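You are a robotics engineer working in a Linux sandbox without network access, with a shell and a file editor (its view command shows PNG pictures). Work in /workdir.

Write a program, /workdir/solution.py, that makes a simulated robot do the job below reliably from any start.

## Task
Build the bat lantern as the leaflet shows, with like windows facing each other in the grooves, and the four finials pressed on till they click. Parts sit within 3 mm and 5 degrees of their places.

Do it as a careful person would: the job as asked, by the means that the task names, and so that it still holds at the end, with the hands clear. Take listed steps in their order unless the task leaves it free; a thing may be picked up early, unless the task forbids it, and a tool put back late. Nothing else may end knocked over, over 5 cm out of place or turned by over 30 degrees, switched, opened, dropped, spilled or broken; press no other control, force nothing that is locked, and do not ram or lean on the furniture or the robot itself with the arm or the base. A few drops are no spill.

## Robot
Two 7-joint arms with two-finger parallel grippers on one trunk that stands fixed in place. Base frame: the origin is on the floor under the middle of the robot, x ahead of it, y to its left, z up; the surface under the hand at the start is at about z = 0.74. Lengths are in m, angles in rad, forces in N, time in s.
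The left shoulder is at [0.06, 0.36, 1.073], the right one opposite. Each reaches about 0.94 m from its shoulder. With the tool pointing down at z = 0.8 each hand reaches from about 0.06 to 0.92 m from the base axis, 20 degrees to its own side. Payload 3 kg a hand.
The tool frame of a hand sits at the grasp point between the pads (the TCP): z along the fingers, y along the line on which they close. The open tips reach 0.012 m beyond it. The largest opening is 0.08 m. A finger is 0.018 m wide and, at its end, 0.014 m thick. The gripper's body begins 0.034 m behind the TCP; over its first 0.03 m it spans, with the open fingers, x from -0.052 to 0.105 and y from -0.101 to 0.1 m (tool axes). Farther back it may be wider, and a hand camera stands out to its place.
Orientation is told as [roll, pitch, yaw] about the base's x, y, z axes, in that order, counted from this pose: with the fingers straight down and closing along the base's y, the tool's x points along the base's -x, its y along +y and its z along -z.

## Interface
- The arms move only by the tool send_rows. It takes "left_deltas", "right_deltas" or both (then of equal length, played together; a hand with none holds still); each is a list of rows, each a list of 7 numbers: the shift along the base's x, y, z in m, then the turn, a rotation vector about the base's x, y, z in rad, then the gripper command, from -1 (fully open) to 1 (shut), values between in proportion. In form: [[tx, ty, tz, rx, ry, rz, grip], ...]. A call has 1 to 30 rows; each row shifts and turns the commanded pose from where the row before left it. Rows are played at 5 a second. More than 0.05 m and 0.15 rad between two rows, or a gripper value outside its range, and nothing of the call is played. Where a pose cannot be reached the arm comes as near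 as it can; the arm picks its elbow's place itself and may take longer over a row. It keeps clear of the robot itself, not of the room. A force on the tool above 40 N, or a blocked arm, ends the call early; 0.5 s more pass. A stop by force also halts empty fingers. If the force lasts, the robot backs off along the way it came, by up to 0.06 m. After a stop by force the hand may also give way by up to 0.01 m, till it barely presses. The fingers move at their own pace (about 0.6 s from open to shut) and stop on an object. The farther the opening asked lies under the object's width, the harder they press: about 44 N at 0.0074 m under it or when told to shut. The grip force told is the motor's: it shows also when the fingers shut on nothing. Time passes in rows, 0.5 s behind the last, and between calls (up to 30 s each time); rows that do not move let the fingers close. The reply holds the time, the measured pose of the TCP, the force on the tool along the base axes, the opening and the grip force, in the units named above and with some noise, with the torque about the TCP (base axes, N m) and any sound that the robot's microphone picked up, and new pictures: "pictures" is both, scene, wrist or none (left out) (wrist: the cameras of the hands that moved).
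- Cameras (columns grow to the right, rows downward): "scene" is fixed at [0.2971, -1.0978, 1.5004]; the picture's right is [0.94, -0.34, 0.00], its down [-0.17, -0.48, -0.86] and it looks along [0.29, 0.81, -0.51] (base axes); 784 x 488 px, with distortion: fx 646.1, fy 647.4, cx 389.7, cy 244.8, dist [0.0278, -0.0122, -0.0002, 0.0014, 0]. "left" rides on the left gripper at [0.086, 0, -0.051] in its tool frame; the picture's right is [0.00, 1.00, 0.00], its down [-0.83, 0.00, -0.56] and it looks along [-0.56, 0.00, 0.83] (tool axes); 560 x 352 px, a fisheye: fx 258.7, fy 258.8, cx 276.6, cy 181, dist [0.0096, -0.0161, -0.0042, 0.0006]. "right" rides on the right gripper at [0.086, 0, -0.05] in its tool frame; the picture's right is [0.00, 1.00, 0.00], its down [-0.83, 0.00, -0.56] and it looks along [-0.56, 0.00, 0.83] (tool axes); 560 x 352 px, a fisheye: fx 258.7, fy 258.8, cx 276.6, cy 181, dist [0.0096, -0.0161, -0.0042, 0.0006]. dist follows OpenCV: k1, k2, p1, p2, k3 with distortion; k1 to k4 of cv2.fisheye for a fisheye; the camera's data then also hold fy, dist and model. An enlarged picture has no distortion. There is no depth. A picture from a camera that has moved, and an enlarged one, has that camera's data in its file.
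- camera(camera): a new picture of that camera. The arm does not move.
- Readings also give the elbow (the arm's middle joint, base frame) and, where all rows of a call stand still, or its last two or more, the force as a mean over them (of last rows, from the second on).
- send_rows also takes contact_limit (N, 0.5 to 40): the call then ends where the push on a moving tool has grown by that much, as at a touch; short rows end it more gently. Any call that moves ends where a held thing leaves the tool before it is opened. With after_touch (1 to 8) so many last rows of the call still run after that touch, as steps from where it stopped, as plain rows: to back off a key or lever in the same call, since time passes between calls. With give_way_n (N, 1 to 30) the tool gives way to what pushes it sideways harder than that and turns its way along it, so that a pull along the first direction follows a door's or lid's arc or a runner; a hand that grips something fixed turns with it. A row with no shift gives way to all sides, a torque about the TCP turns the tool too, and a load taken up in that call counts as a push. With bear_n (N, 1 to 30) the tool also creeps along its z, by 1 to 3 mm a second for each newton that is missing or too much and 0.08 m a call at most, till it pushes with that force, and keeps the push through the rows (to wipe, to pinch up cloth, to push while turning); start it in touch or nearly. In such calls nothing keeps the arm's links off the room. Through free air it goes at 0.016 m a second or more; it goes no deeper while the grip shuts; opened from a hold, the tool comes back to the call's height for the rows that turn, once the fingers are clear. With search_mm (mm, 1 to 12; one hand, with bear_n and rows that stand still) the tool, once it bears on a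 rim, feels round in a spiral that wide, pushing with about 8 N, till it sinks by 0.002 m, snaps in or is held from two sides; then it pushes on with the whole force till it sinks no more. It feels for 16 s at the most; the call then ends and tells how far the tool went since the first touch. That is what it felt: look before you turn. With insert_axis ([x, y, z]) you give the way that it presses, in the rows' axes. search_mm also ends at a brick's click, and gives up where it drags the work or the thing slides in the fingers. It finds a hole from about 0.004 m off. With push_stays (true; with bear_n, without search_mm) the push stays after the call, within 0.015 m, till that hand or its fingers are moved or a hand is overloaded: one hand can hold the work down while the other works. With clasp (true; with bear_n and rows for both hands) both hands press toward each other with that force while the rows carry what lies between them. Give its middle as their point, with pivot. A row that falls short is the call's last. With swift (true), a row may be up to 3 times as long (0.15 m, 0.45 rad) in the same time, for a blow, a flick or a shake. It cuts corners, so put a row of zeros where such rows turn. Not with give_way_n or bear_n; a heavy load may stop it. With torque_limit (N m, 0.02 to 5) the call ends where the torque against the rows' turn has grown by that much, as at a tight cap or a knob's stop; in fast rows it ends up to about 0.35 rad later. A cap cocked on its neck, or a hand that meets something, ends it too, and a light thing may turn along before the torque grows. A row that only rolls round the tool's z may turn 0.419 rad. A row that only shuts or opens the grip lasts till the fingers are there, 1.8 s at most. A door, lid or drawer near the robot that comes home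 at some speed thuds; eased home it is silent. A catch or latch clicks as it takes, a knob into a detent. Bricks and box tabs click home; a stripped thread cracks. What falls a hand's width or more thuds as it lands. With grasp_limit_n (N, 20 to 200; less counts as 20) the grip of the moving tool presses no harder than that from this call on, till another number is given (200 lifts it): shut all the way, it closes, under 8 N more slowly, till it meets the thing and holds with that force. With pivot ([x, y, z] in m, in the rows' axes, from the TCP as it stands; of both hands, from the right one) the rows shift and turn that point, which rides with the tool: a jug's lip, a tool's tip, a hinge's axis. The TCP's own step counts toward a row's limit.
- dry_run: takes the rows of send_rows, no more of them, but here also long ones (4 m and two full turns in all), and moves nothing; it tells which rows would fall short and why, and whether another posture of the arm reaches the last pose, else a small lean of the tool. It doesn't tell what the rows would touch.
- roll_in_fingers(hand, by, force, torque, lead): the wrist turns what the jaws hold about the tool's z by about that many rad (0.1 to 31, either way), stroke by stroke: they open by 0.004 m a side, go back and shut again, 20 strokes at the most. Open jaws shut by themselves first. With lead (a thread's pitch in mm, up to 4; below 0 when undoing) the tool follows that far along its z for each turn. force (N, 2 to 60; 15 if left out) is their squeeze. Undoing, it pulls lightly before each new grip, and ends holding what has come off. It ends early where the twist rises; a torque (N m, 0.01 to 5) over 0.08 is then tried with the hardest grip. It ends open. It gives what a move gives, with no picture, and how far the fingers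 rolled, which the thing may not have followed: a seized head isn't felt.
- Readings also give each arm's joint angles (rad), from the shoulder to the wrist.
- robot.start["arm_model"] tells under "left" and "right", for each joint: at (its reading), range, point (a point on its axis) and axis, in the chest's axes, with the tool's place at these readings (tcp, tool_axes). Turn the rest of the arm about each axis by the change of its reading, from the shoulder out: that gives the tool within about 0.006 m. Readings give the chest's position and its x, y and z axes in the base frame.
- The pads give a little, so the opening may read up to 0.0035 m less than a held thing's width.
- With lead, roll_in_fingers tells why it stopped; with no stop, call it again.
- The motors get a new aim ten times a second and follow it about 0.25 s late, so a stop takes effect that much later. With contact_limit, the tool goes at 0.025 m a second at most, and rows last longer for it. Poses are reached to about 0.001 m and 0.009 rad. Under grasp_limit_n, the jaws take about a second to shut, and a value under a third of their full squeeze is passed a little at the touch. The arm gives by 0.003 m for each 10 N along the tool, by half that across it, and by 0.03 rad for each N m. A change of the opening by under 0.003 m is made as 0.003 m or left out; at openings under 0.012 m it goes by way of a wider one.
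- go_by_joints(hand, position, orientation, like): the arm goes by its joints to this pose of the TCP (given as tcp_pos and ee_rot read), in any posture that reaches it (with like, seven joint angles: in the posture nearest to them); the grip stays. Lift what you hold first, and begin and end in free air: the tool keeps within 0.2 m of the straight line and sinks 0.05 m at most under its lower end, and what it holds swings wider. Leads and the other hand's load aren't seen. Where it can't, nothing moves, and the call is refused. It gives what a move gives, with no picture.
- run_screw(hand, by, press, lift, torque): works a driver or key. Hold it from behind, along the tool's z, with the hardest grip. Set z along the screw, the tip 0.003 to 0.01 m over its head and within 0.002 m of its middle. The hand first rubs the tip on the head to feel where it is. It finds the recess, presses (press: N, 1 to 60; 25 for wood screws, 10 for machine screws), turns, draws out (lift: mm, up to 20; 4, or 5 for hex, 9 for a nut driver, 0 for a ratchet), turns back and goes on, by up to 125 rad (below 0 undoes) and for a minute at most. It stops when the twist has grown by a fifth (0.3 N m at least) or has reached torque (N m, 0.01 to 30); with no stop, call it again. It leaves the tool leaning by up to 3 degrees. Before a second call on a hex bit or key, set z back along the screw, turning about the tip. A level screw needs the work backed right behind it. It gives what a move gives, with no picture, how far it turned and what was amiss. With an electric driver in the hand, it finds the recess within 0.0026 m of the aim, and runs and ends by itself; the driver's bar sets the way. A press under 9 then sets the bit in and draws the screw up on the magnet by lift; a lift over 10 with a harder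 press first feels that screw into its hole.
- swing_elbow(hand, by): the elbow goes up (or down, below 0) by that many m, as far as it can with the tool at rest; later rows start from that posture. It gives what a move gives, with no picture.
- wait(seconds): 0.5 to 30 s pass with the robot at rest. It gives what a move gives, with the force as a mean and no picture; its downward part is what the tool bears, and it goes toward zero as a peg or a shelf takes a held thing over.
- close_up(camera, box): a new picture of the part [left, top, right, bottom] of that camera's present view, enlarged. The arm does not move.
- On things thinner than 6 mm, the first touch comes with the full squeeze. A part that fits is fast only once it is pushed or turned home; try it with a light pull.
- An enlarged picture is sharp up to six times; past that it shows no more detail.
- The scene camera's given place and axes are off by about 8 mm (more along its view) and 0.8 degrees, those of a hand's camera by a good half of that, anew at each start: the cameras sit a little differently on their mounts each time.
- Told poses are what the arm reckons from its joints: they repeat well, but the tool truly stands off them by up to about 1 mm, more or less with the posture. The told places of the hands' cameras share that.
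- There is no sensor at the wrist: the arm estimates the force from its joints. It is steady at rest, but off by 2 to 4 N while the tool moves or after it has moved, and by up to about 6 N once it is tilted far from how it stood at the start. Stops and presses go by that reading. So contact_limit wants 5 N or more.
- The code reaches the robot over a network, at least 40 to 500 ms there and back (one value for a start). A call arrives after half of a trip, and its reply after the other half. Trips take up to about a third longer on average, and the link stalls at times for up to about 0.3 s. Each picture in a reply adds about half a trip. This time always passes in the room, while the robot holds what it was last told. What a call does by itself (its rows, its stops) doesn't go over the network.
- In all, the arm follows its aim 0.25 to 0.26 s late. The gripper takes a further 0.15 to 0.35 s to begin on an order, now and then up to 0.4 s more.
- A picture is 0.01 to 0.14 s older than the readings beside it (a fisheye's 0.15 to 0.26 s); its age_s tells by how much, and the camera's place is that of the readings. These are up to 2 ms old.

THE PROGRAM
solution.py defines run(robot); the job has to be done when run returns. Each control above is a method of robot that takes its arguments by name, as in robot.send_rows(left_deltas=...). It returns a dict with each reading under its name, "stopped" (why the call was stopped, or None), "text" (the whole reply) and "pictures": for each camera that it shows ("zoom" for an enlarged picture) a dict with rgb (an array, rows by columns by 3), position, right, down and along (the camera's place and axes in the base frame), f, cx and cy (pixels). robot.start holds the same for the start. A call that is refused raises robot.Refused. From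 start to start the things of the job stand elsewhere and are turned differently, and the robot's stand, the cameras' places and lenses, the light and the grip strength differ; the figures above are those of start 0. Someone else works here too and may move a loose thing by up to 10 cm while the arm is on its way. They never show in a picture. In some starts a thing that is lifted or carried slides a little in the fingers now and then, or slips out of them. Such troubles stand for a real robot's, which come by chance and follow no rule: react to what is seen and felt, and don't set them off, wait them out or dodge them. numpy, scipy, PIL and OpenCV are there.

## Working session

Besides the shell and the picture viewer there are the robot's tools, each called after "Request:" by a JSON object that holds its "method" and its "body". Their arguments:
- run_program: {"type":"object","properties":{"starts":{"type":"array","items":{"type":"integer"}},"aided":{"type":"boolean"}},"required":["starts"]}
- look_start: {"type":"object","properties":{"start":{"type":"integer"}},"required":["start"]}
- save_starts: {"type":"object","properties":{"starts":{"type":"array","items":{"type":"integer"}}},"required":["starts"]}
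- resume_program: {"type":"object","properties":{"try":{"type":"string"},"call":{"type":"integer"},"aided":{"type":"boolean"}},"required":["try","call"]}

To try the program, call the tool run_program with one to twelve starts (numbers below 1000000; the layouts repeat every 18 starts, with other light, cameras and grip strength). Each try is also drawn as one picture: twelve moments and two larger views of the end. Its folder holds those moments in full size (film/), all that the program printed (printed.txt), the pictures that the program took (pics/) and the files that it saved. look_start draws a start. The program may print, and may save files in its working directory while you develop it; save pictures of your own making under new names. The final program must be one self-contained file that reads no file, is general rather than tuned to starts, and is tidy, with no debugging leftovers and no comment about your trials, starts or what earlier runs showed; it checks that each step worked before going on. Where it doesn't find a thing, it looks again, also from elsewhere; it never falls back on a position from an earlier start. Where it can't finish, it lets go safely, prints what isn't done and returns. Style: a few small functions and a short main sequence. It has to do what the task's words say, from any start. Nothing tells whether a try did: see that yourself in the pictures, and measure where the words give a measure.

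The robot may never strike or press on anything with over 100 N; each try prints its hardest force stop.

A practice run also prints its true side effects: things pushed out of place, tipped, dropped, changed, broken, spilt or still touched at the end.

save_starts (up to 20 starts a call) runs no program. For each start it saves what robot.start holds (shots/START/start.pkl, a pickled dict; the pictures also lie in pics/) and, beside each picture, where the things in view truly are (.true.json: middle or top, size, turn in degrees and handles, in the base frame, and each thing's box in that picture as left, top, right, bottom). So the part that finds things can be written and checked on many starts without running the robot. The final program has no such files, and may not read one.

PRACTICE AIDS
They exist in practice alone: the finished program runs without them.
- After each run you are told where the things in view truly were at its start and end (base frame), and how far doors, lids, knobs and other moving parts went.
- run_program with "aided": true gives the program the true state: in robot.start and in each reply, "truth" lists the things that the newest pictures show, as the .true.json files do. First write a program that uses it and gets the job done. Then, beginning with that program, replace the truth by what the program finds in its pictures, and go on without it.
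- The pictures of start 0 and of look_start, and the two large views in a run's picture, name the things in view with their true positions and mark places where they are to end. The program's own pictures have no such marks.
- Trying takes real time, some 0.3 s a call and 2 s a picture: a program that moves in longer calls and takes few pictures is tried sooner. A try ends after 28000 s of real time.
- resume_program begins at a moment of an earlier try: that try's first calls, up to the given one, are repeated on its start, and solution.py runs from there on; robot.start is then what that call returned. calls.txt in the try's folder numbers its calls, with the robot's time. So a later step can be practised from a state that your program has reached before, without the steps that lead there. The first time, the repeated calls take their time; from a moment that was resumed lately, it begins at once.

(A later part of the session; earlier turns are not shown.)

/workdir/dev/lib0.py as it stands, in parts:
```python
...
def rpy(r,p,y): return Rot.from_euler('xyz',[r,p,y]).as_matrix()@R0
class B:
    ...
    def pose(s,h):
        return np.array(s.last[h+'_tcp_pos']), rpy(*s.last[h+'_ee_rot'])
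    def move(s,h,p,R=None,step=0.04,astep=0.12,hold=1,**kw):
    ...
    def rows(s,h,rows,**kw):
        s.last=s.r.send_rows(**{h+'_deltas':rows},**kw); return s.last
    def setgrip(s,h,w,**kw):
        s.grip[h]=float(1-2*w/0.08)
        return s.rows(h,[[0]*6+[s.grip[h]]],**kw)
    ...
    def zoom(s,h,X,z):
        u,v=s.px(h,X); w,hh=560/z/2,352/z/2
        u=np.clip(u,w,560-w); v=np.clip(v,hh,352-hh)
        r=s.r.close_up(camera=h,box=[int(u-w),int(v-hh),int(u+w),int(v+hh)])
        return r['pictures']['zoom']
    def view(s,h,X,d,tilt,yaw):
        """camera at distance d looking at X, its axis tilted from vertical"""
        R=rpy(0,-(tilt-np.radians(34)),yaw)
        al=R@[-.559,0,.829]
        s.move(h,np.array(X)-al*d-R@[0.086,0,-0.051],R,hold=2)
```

```bash
cd /workdir; ls; ls dev runs; cat dev/lib0.py; cat dev/e5.py; cat dev/mont.py
```

```text
dev
pics
runs
shots
solution.py
start0
dev:
e1.py
e2.py
e3.py
e4.py
e5.py
lib0.py
mont.py

runs:
002_start0
003_start0
004_start0
005_start0
006_start0
007_start0
007_start1
007_start13
007_start16
007_start5
007_start6
007_start9
import numpy as np, pickle, time
from scipy.spatial.transform import Rotation as Rot
R0=np.diag([-1.,1,-1])
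def rpy(r,p,y): return Rot.from_euler('xyz',[r,p,y]).as_matrix()@R0
class B:
    def __init__(s,robot):
        s.r=robot; s.last=robot.start; s.grip={'left':-1,'right':-1}; s.n=0
    def pose(s,h):
        return np.array(s.last[h+'_tcp_pos']), rpy(*s.last[h+'_ee_rot'])
    def move(s,h,p,R=None,step=0.04,astep=0.12,hold=1,**kw):
        p0,Ra=s.pose(h)
        if R is None: R=Ra
        d=np.array(p)-p0; w=Rot.from_matrix(R@Ra.T).as_rotvec()
        n=int(max(1,np.ceil(np.linalg.norm(d)/step),np.ceil(np.linalg.norm(w)/astep)))
        rows=[[*(d/n),*(w/n),s.grip[h]]]*n+[[0]*6+[s.grip[h]]]*hold
        for i in range(0,len(rows),30):
            s.last=s.r.send_rows(**{h+'_deltas':rows[i:i+30]},**kw)
            if s.last['stopped']: print('STOP',s.last['stopped']); break
        p1,R1=s.pose(h)
        print(h,'err',np.round((p1-p)*1000,2),np.round(Rot.from_matrix(R1@R.T).as_rotvec(),4),s.last[h+'_wrist_force'],s.last[h+'_joint angles'],s.last['clock'])
        return s.last
    def rows(s,h,rows,**kw):
        s.last=s.r.send_rows(**{h+'_deltas':rows},**kw); return s.last
    def setgrip(s,h,w,**kw):
        s.grip[h]=float(1-2*w/0.08)
        return s.rows(h,[[0]*6+[s.grip[h]]],**kw)
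    def campose(s,h):
        p,R=s.pose(h)
        C=np.array([[0,1,0],[-.829,0,-.559],[-.559,0,.829]]).T
        return p+R@[0.086,0,-0.051],R@C
    def px(s,h,X):
        p,C=s.campose(h); v=C.T@(np.array(X)-p)
        th=np.arctan2(np.hypot(v[0],v[1]),v[2]); a=np.arctan2(v[1],v[0])
        return 276.6+258.7*th*np.cos(a),181+258.7*th*np.sin(a)
    def zoom(s,h,X,z):
        u,v=s.px(h,X); w,hh=560/z/2,352/z/2
        u=np.clip(u,w,560-w); v=np.clip(v,hh,352-hh)
        r=s.r.close_up(camera=h,box=[int(u-w),int(v-hh),int(u+w),int(v+hh)])
        return r['pictures']['zoom']
    def view(s,h,X,d,tilt,yaw):
        """camera at distance d looking at X, its axis tilted from vertical"""
        R=rpy(0,-(tilt-np.radians(34)),yaw)
        al=R@[-.559,0,.829]
        s.move(h,np.array(X)-al*d-R@[0.086,0,-0.051],R,hold=2)
def run(robot):
    b=B(robot); rad=np.radians
    log=[]
    def keep(h,tag,p):
        log.append(dict(hand=h,tag=tag,pic=p,tcp=b.last[h+'_tcp_pos'],rot=b.last[h+'_ee_rot'],q=b.last[h+'_joint angles'],opening=b.last[h+'_opening']))
    truth=robot.start['truth']
    base=np.array([t for t in truth if t['name']=='lantern base'][0]['centre'])+[0,0,0.008]
    for h in ['left','right']: keep(h,'start',robot.start['pictures'][h])
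    b.move('right',[0.45,-0.4,1.03],rpy(0,0,0)); b.move('left',[0.45,0.4,1.03],rpy(0,0,0))
    for h,s in [('left',1),('right',-1)]:
        for y in (0.36,0.12):
            b.move(h,[0.56,s*y,1.0],rpy(0,rad(15),0),hold=2); keep(h,'over',robot.camera(camera=h)['pictures'][h])
        for d,tilt,yaw in [(0.24,34,-15*s),(0.22,40,-70*s),(0.24,45,35*s),(0.22,20,-30*s),(0.24,55,-30*s)]:
            b.view(h,base+[0,0,0],d,rad(tilt),rad(yaw)); keep(h,'cal',b.zoom(h,base,2.4))
        for t in truth:
            c=np.array(t['centre'])
            if t['name'] in('finial','pillar candle') and s>0 or t['name']=='lantern roof' and s<0:
                b.view(h,c,0.25,rad(34),0); keep(h,t['name'],b.zoom(h,c,6 if t['name']=='finial' else 3.5))
        b.move(h,[0.45,0.4*s,1.03],rpy(0,0,0))
    pickle.dump(dict(log=log,truth=truth,model=robot.start['arm_model']),open('data.pkl','wb'))
import sys,cv2,numpy as np
def mont(files,out,cols=2,scale=1.0):
    ims=[]
    for f in files:
        im=cv2.imread(f)
        if scale!=1: im=cv2.resize(im,None,fx=scale,fy=scale,interpolation=cv2.INTER_AREA if scale<1 else cv2.INTER_CUBIC)
        cv2.putText(im,f.split('/')[-1][:-4],(3,14),cv2.FONT_HERSHEY_SIMPLEX,0.45,(0,255,255),1)
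        ims.append(im)
    h=max(i.shape[0] for i in ims); w=max(i.shape[1] for i in ims)
    rows=(len(ims)+cols-1)//cols
    g=np.zeros((rows*h,cols*w,3),np.uint8)
    for k,im in enumerate(ims): g[k//cols*h:k//cols*h+im.shape[0],k%cols*w:k%cols*w+im.shape[1]]=im
    cv2.imwrite(out,g)
if __name__=='__main__':
    mont(sys.argv[4:],sys.argv[1],int(sys.argv[2]),float(sys.argv[3]))
```

```bash
cd /workdir; cat shots/0/pics/000_scene.true.json | head -c 6000; echo; python3 -c "
import pickle
d=pickle.load(open('shots/0/start.pkl','rb'))
print(d.keys())
print({k:(v if k!='rgb' else v.shape) for k,v in d['pictures']['scene'].items()})
print({k:(v if k!='rgb' else v.shape) for k,v in d['pictures']['left'].items()})
print(d['arm_model'])
"
```

```text
{"time_s": 0.0, "things": [{"name": "lantern base", "centre": [0.66, -0.03, 0.754], "size": [0.112, 0.112, 0.016], "yaw": -90.0, "tilt": 0, "foot_top_z": [0.746, 0.762], "box": [342, 264, 411, 309]}, {"name": "pillar candle", "centre": [0.524, 0.041, 0.775], "size": [0.03, 0.03, 0.059], "yaw": -52.0, "tilt": 0, "foot_top_z": [0.746, 0.805], "box": [296, 259, 312, 287]}, {"name": "grooved post", "centre": [0.65, 0.205, 0.804], "size": [0.018, 0.018, 0.116], "yaw": -90.0, "tilt": 0, "foot_top_z": [0.746, 0.862]}, {"name": "bat window", "centre": [0.7, -0.18, 0.791], "size": [0.069, 0.003, 0.09], "yaw": -90.0, "tilt": 0, "foot_top_z": [0.746, 0.836], "box": [414, 277, 430, 332]}, {"name": "grooved post", "centre": [0.65, 0.135, 0.804], "size": [0.018, 0.018, 0.116], "yaw": -90.0, "tilt": 0, "foot_top_z": [0.746, 0.862], "box": [344, 230, 354, 250]}, {"name": "bat window", "centre": [0.77, -0.18, 0.791], "size": [0.069, 0.003, 0.09], "yaw": -90.0, "tilt": 0, "foot_top_z": [0.746, 0.836], "box": [446, 271, 465, 324]}, {"name": "grooved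 post", "centre": [0.725, 0.205, 0.804], "size": [0.018, 0.018, 0.116], "yaw": -90.0, "tilt": 0, "foot_top_z": [0.746, 0.862], "box": [365, 188, 374, 231]}, {"name": "star window", "centre": [0.7, -0.29, 0.791], "size": [0.069, 0.003, 0.09], "yaw": -90.0, "tilt": 0, "foot_top_z": [0.746, 0.836], "box": [436, 309, 455, 369]}, {"name": "grooved post", "centre": [0.725, 0.135, 0.804], "size": [0.018, 0.018, 0.116], "yaw": -90.0, "tilt": 0, "foot_top_z": [0.746, 0.862], "box": [374, 200, 384, 245]}, {"name": "star window", "centre": [0.77, -0.29, 0.791], "size": [0.069, 0.003, 0.09], "yaw": -90.0, "tilt": 0, "foot_top_z": [0.746, 0.836], "box": [471, 301, 493, 360]}, {"name": "top frame", "centre": [0.6, -0.18, 0.758], "size": [0.104, 0.104, 0.006], "yaw": -90.0, "tilt": 0, "foot_top_z": [0.755, 0.761], "box": [337, 309, 407, 356]}, {"name": "lantern roof", "centre": [0.735, -0.401, 0.77], "size": [0.066, 0.066, 0.051], "yaw": -38.0, "tilt": 7, "foot_top_z": [0.739, 0.801], "box": [466, 375, 514, 416]}, {"name": "finial", "centre": [0.736, 0.24, 0.753], "size": [0.015, 0.015, 0.022], "yaw": 7.0, "tilt": 90, "foot_top_z": [0.744, 0.762]}, {"name": "finial", "centre": [0.78, 0.047, 0.753], "size": [0.015, 0.015, 0.022], "yaw": -26.0, "tilt": 90, "foot_top_z": [0.744, 0.762], "box": [412, 253, 419, 261]}, {"name": "finial", "centre": [0.758, 0.131, 0.753], "size": [0.015, 0.015, 0.022], "yaw": -10.0, "tilt": 90, "foot_top_z": [0.744, 0.762], "box": [390, 237, 397, 245]}, {"name": "finial", "centre": [0.614, 0.181, 0.753], "size": [0.015, 0.015, 0.022], "yaw": -15.0, "tilt": 90, "foot_top_z": [0.744, 0.762], "box": [325, 238, 331, 246]}]}
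dict_keys(['stopped', 'text', 'clock', 'left_tcp_pos', 'left_ee_rot', 'left_wrist_force', 'left_torque', 'left_opening', 'left_finger_force', 'left_joint angles', 'left_elbow', 'right_tcp_pos', 'right_ee_rot', 'right_wrist_force', 'right_torque', 'right_opening', 'right_finger_force', 'right_joint angles', 'right_elbow', 'chest position', 'chest axes', 'pictures', 'arm_model'])
{'position': array([ 0.2971, -1.0978,  1.5004]), 'right': array([ 0.9402, -0.3407,  0.    ]), 'down': array([-0.1729, -0.477 , -0.8617]), 'along': array([ 0.2936,  0.8102, -0.5074]), 'f': 646.1, 'cx': 389.7, 'cy': 244.8, 'fy': 647.4, 'dist': array([ 0.0278, -0.0122, -0.0002,  0.0014,  0.    ]), 'model': 'radial', 'age_s': 0.081, 'rgb': (488, 784, 3)}
{'position': array([0.406 , 0.2635, 1.0938]), 'right': array([2.0e-04, 1.0e+00, 2.4e-03]), 'down': array([ 0.8289, -0.0015,  0.5595]), 'along': array([ 0.5595,  0.0018, -0.8289]), 'f': 258.7, 'cx': 276.6, 'cy': 181.0, 'fy': 258.8, 'dist': array([ 0.0096, -0.0161, -0.0042,  0.0006]), 'model': 'fisheye', 'age_s': 0.238, 'rgb': (352, 560, 3)}
{'left': {'at': [0.10158, -0.28152, 0.11449, 2.45236, 0.037, 0.9718, 0.18954], 'range': [[-2.86234, 2.86234], [-1.72788, 1.72788], [-2.86234, 2.86234], [0.10472, 3.03687], [-2.86234, 2.86234], [-0.57596, 3.12414], [-3.64774, 2.07694]], 'point': [[0.06, 0.36, 0.0], [0.06, 0.36, 0.0], [-0.0274, 0.3689, 0.3036], [0.05, 0.3515, 0.3263], [0.4061, 0.2799, 0.177], [0.4061, 0.2799, 0.177], [0.4923, 0.2634, 0.0698]], 'axis': [[0.0, 0.0, -1.0], [0.1014, 0.9948, 0.0], [0.2765, -0.0282, -0.9606], [0.21, 0.9772, 0.0318], [-0.8097, 0.1556, 0.5658], [0.1895, 0.9819, 0.0012], [0.0022, -0.0017, 1.0]], 'slides': [False, False, False, False, False, False, False], 'tcp': [0.4921, 0.2635, -0.0302], 'tool_axes': [[-1.0, 0.0012, 0.0022],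 [0.0012, 1.0, 0.0017], [-0.0022, 0.0017, -1.0]]}, 'right': {'at': [0.28501, -0.04032, 0.07557, 2.31675, 0.00401, 0.86481, 0.35762], 'range': [[-2.86234, 2.86234], [-1.72788, 1.72788], [-2.86234, 2.86234], [0.10472, 3.03687], [-2.86234, 2.86234], [-0.57596, 3.12414], [-3.64774, 2.07694]], 'point': [[0.06, -0.36, 0.0], [0.06, -0.36, 0.0], [0.0478, -0.3636, 0.3157], [0.1249, -0.3345, 0.3191], [0.4486, -0.2131, 0.1328], [0.4486, -0.2131, 0.1328], [0.5311, -0.1822, 0.0258]], 'axis': [[0.0, 0.0, 1.0], [-0.2812, 0.9597, 0.0], [-0.0387, -0.0113, 0.9992], [-0.3527, 0.9357, -0.003], [0.7129, 0.2666, -0.6486], [-0.3503, 0.9366, 0.0], [0.0002, 0.0, -1.0]], 'slides': [False, False, False, False, False, False, False], 'tcp': [0.5311, -0.1822, -0.0742], 'tool_axes': [[-1.0, -0.0003, -0.0002], [-0.0004, 1.0, 0.0], [0.0002, 0.0, -1.0]]}}
```

View /workdir/start0/pics/000_scene.png

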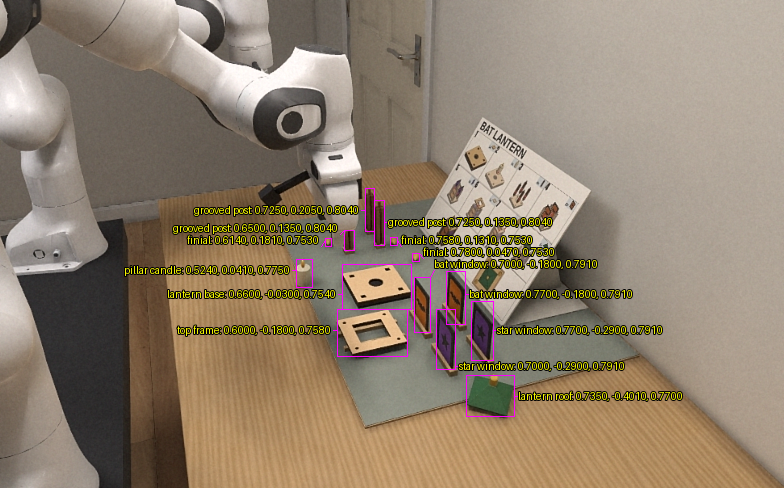

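```bash
cd /workdir; python3 - <<'E'
import pickle,cv2,numpy as np
ims=[]
for s in (0,1,5,6,9,13,16):
    d=pickle.load(open(f'runs/007_start{s}/data.pkl','rb'))
    if s==0: print([(e['hand'],e['tag'],e['pic']['rgb'].shape,round(e['pic']['f'])) for e in d['log']])
    row=[e['pic']['rgb'][:,:,::-1] for e in d['log'] if e['tag']=='over']
    ims.append(np.hstack([row[0],row[1],row[3],row[2]]))
cv2.imwrite('pics/over.png',cv2.resize(np.vstack(ims[:4]),None,fx=0.85,fy=0.85,interpolation=cv2.INTER_AREA))
d=pickle.load(open(f'runs/007_start5/data.pkl','rb'))
row=[e['pic']['rgb'][:,:,::-1] for e in d['log'] if e['tag'] not in ('over','start')]
row=[cv2.resize(r,(400,400),interpolation=cv2.INTER_AREA) for r in row]
cv2.imwrite('pics/cal.png',np.vstack([np.hstack(row[i:i+4]) for i in range(0,16,4)]))
E
```

```text
[('left', 'start', (352, 560, 3), 259), ('right', 'start', (352, 560, 3), 259), ('left', 'over', (352, 560, 3), 259), ('left', 'over', (352, 560, 3), 259), ('left', 'cal', (560, 560, 3), 563), ('left', 'cal', (560, 560, 3), 560), ('left', 'cal', (560, 560, 3), 560), ('left', 'cal', (560, 560, 3), 560), ('left', 'cal', (560, 560, 3), 560), ('left', 'pillar candle', (560, 560, 3), 866), ('left', 'finial', (560, 560, 3), 1536), ('left', 'finial', (560, 560, 3), 1519), ('left', 'finial', (560, 560, 3), 1519), ('left', 'finial', (560, 560, 3), 1519), ('right', 'over', (352, 560, 3), 259), ('right', 'over', (352, 560, 3), 259), ('right', 'cal', (560, 560, 3), 560), ('right', 'cal', (560, 560, 3), 563), ('right', 'cal', (560, 560, 3), 562), ('right', 'cal', (560, 560, 3), 560), ('right', 'cal', (560, 560, 3), 562), ('right', 'lantern roof', (560, 560, 3), 865)]
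```

View /workdir/pics/over.png

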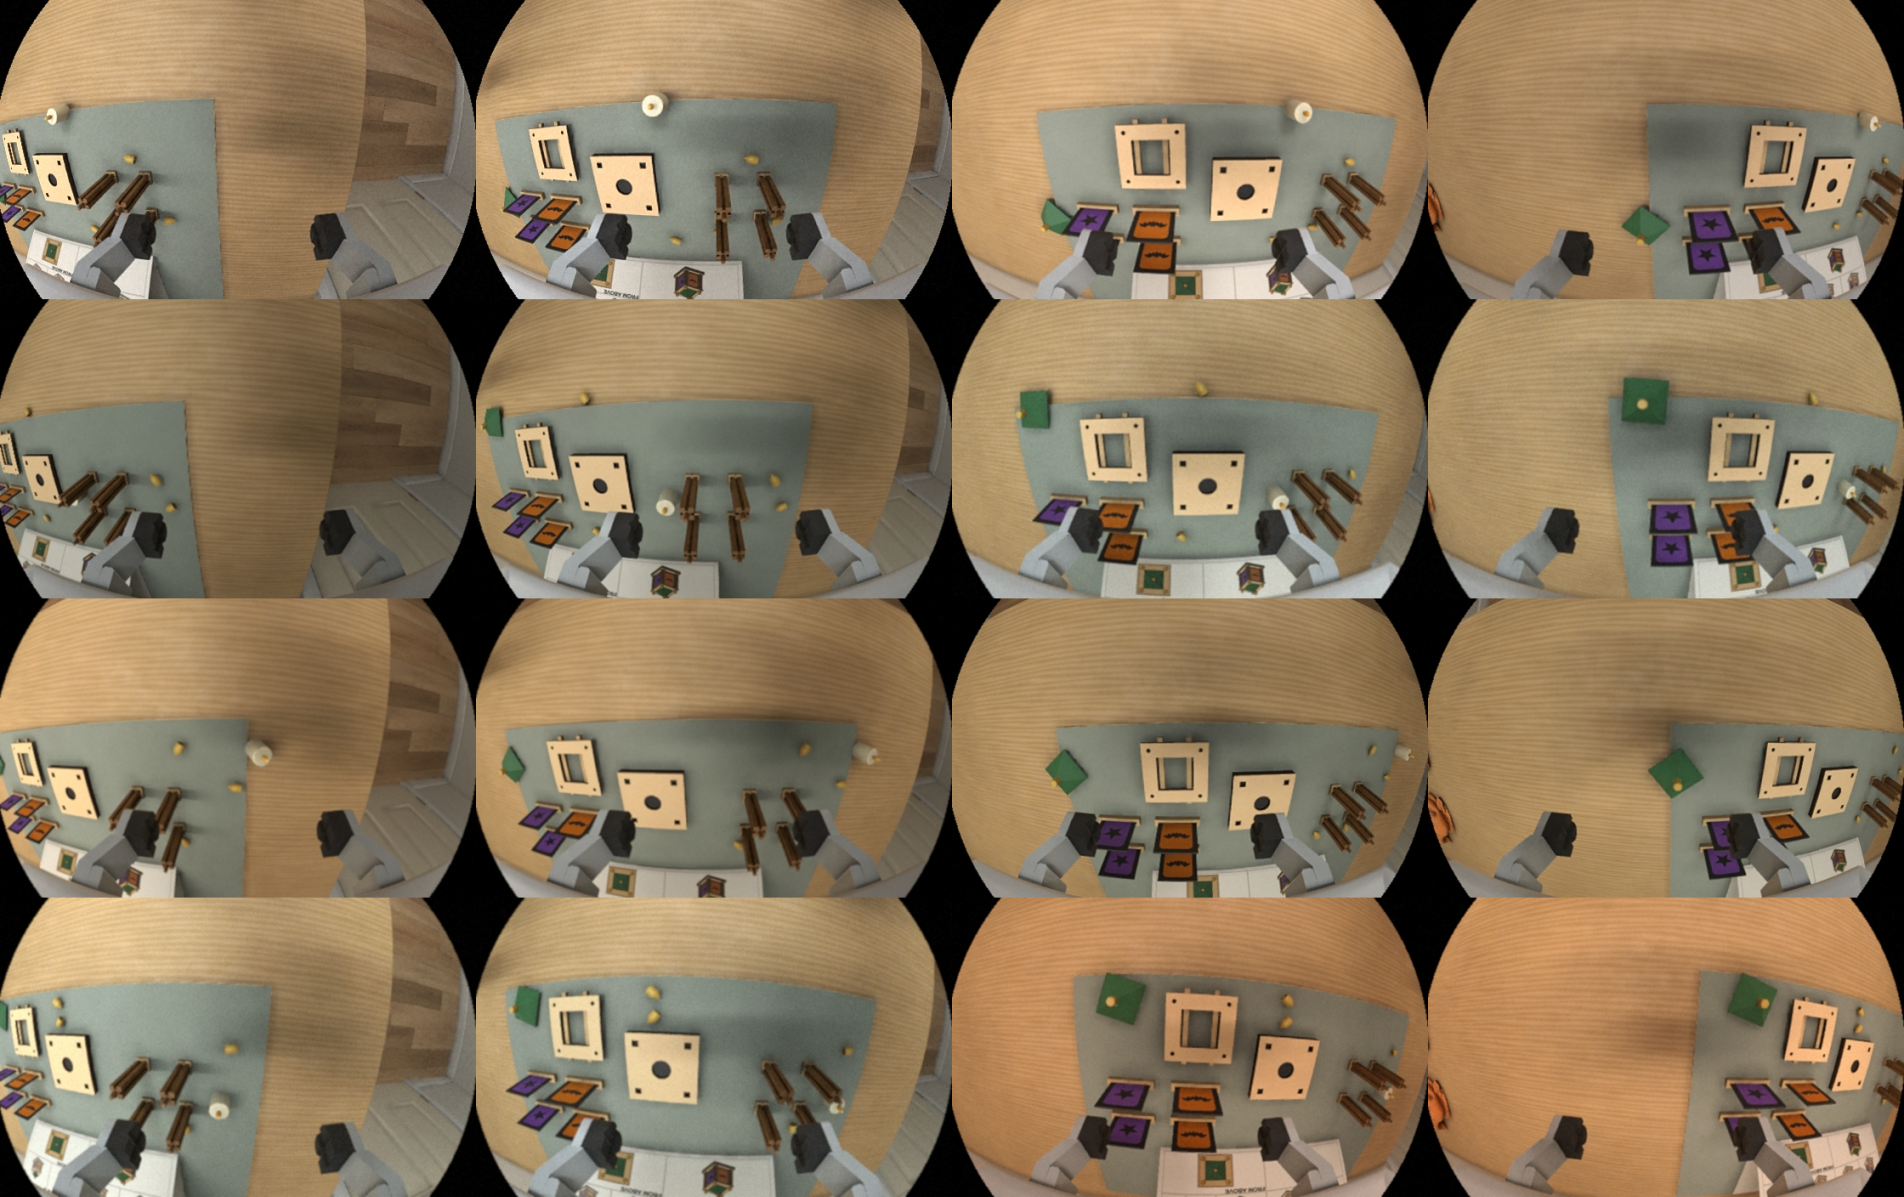

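View /workdir/pics/cal.png

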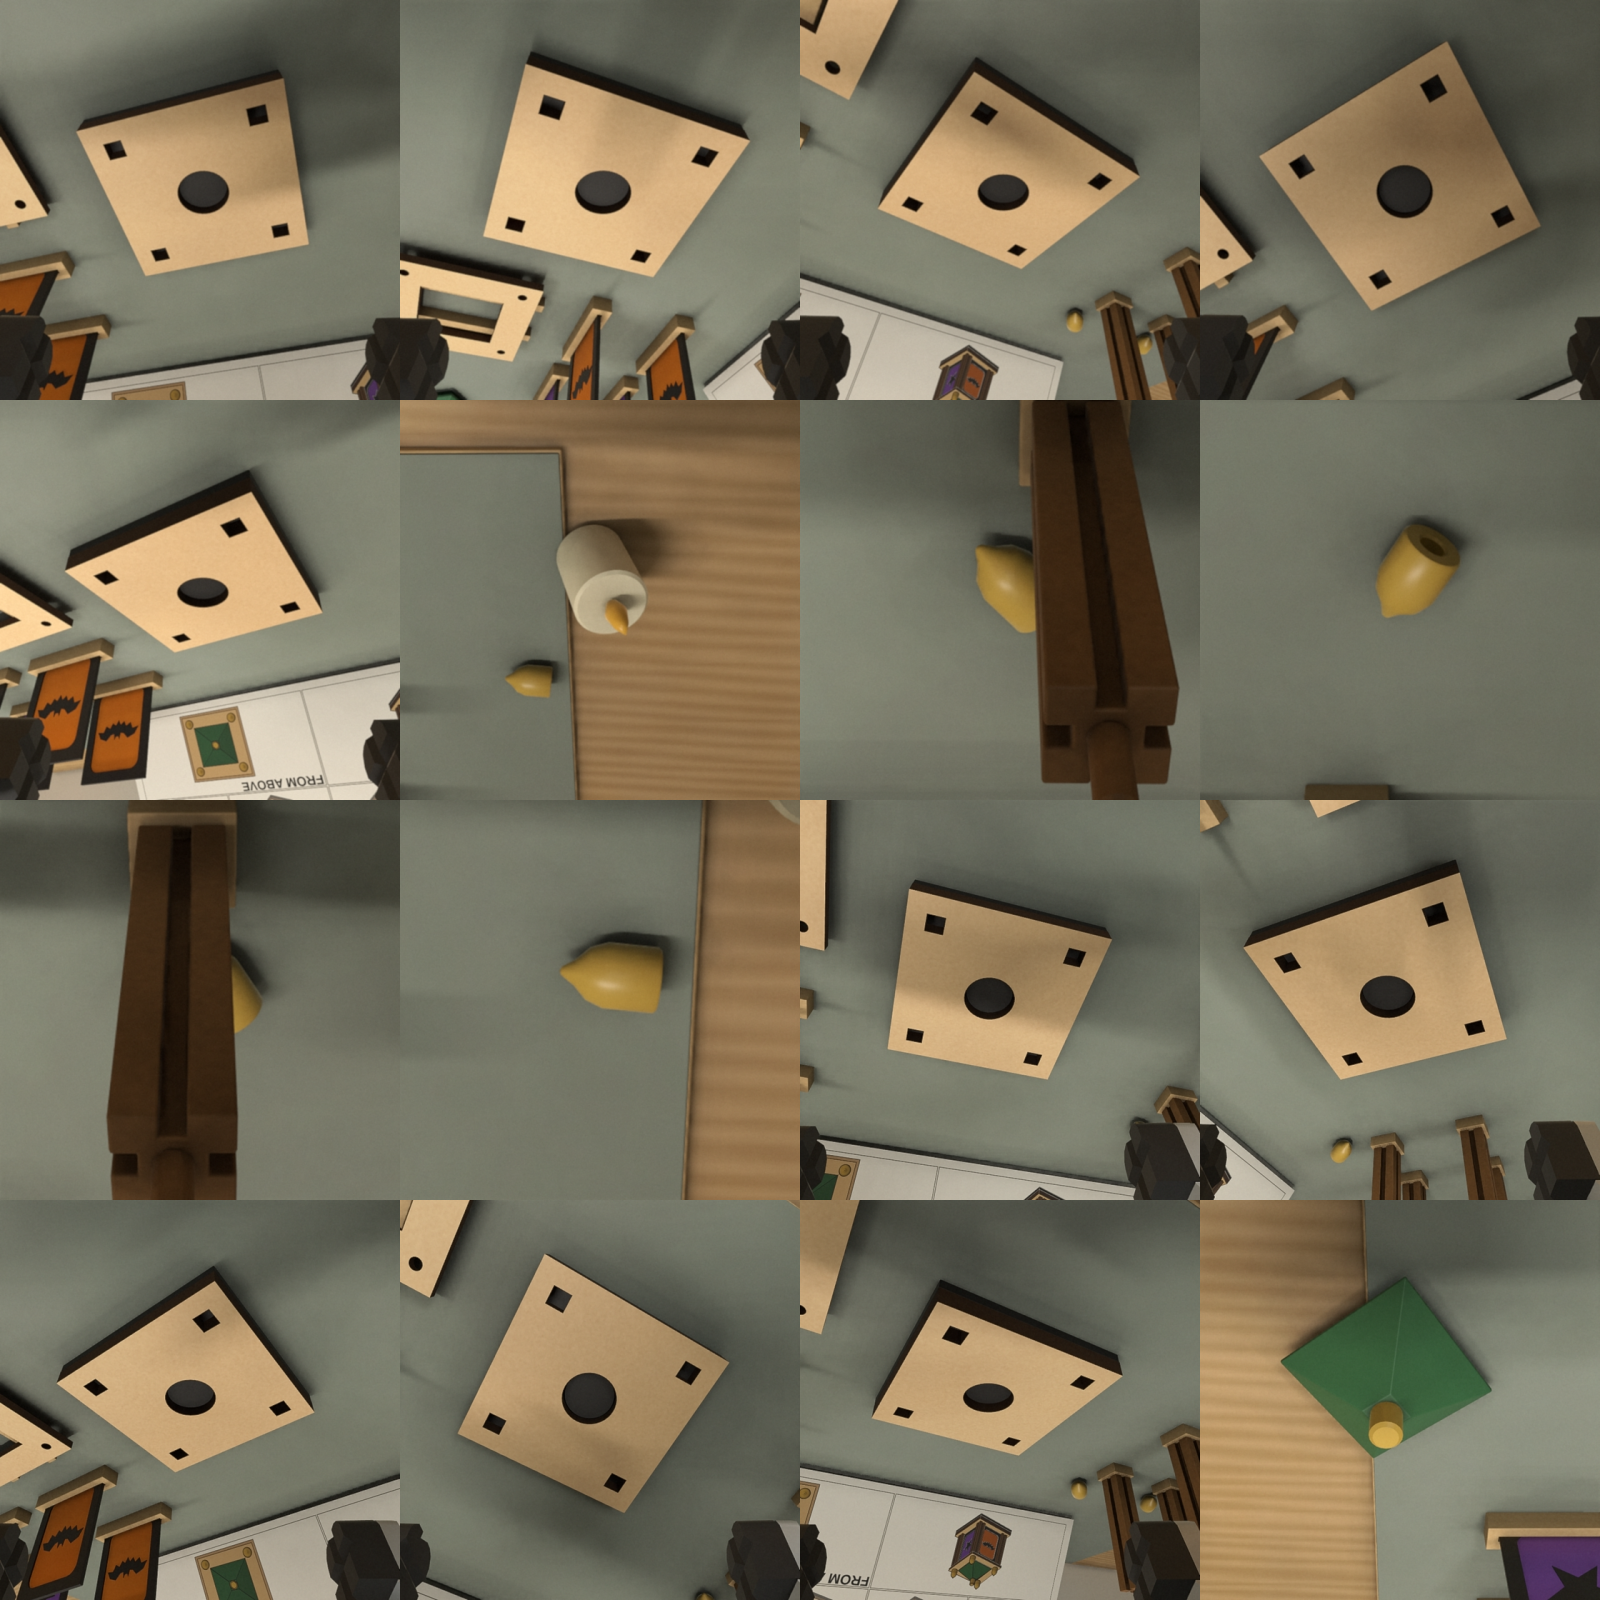

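```bash
cd /workdir; cat > dev/e6.py <<'E'
import builtins
LOG=open('log.txt','w')
def print(*a): builtins.print(*a,file=LOG); LOG.flush()
def exact(b,h,p,R,tol=0.0003,n=8):
    for i in range(n):
        p1,R1=b.pose(h)
        if np.linalg.norm((p1-p)[:2])<tol and abs(p1[2]-p[2])<0.001: break
        d=p-p1; w=Rot.from_matrix(R@R1.T).as_rotvec(); g=b.grip[h]
        b.rows(h,[[d[0],d[1],d[2]+0.003,*w,g],[0,0,-0.003,0,0,0,g],[0]*6+[g]])
        print('  exact',np.round((b.pose(h)[0]-p)*1000,2))
def pick(b,h,p,R,w,top=0.97):
    p=np.array(p); p0,_=b.pose(h)
    b.move(h,[p0[0],p0[1],max(top,p0[2])]); b.move(h,[p[0],p[1],top],R); b.setgrip(h,w)
    b.move(h,p+[0,0,0.01],R); exact(b,h,p,R,0.0006,3); b.setgrip(h,0); print('held',b.last[h+'_opening'])
    q,R=b.pose(h)
    b.move(h,[q[0],q[1],top])
    return q,R
def insert(b,h,p,R,depth,top=0.97,search=3,force=10,w=0.03):
    p=np.array(p)
    b.move(h,[p[0],p[1],top],R); b.move(h,p+[0,0,depth+0.006],R); exact(b,h,p+[0,0,depth+0.002],R)
    b.zoom(h,b.pose(h)[0]-[0,0,0.04],1.6)
    g=b.grip[h]; n=min(28,int((depth+0.005)/0.002)+1)
    r=b.rows(h,[[0,0,-(depth+0.005)/n,0,0,0,g]]*n+[[0]*6+[g]],contact_limit=6)
    print('PUSH',r['stopped'],np.round((b.pose(h)[0]-p)*1000,2),r[h+'_wrist_force'])
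    if b.pose(h)[0][2]-p[2]>0.002:
        r=b.rows(h,[[0]*6+[g]]*3,bear_n=force,search_mm=search)
        print('SEARCH',r['stopped'],np.round((b.pose(h)[0]-p)*1000,2),r[h+'_wrist_force']); print(r['text'][:1500])
    b.zoom(h,b.pose(h)[0]-[0,0,0.04],1.6)
    b.setgrip(h,w); q,_=b.pose(h); b.move(h,[q[0],q[1],top])
def run(robot):
    b=B(robot); rad=np.radians; R=rpy(0,0,0)
    b.move('right',[0.45,-0.4,1.03],R)
    q,Rq=pick(b,'left',[0.524,0.041,0.775],R,0.05)
    insert(b,'left',[0.66,-0.03,q[2]+0.006],Rq,0.010,w=0.045)
    for src,dst in [((0.65,0.135),(0.70,-0.07)),((0.65,0.205),(0.70,0.01)),((0.725,0.135),(0.62,-0.07)),((0.725,0.205),(0.62,0.01))]:
        q,Rq=pick(b,'left',[*src,0.838],R,0.034,top=0.99)
        insert(b,'left',[*dst,q[2]+0.006],Rq,0.010,top=0.99)
    b.view('left',[0.66,-0.03,0.8],0.3,rad(34),0); b.zoom('left',[0.66,-0.03,0.8],2.4)
    print([(t['name'],t['centre'],t['yaw'],t['tilt']) for t in robot.camera(camera='scene')['truth']])
E
cat dev/lib0.py dev/e6.py > solution.py
```

```text
(no output)
```

Request:
{"method": "run_program", "body": {"starts": [0], "aided": true}}

```text
start 0: the program ran to its end; ended at 226 s after 96 calls; force stops 0; side effects: none; picture: runs/008_start0/film.png
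truly, at the start (base frame, m): lantern base middle [0.66, -0.03, 0.754], turned -90.0 degrees; pillar candle middle [0.524, 0.041, 0.775], turned -52.0 degrees; grooved post middle [0.65, 0.205, 0.804], turned -90.0 degrees; bat window middle [0.7, -0.18, 0.791], turned -90.0 degrees; grooved post middle [0.65, 0.135, 0.804], turned -90.0 degrees; bat window middle [0.77, -0.18, 0.791], turned -90.0 degrees; grooved post middle [0.725, 0.205, 0.804], turned -90.0 degrees; star window middle [0.7, -0.29, 0.791], turned -90.0 degrees; grooved post middle [0.725, 0.135, 0.804], turned -90.0 degrees; star window middle [0.77, -0.29, 0.791], turned -90.0 degrees; top frame middle [0.6, -0.18, 0.758], turned -90.0 degrees; lantern roof middle [0.735, -0.401, 0.77], turned -38.0 degrees; finial middle [0.736, 0.24, 0.753], turned 7.0 degrees; finial middle [0.78, 0.047, 0.753], turned -26.0 degrees; finial middle [0.758, 0.131, 0.753], turned -10.0 degrees; finial middle [0.614, 0.181, 0.753], turned -15.0 degrees
truly, at the end (base frame, m): lantern base middle [0.665, -0.029, 0.754], turned -88.0 degrees; pillar candle middle [0.666, -0.029, 0.785], turned -55.0 degrees; grooved post middle [0.704, 0.012, 0.811], turned -88.0 degrees; bat window middle [0.7, -0.18, 0.791], turned -90.0 degrees; grooved post middle [0.769, -0.066, 0.763], turned -85.0 degrees; bat window middle [0.77, -0.18, 0.791], turned -90.0 degrees; grooved post middle [0.673, -0.003, 0.771], turned -106.0 degrees; star window middle [0.7, -0.29, 0.791], turned -90.0 degrees; grooved post middle [0.684, -0.069, 0.781], turned -89.0 degrees; star window middle [0.77, -0.29, 0.791], turned -90.0 degrees; top frame middle [0.6, -0.18, 0.758], turned -90.0 degrees; lantern roof middle [0.735, -0.401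, 0.77], turned -38.0 degrees; finial middle [0.736, 0.24, 0.753], turned 7.0 degrees; finial middle [0.78, 0.047, 0.753], turned -26.0 degrees; finial middle [0.758, 0.131, 0.753], turned -10.0 degrees; finial middle [0.614, 0.181, 0.753], turned -15.0 degrees
```

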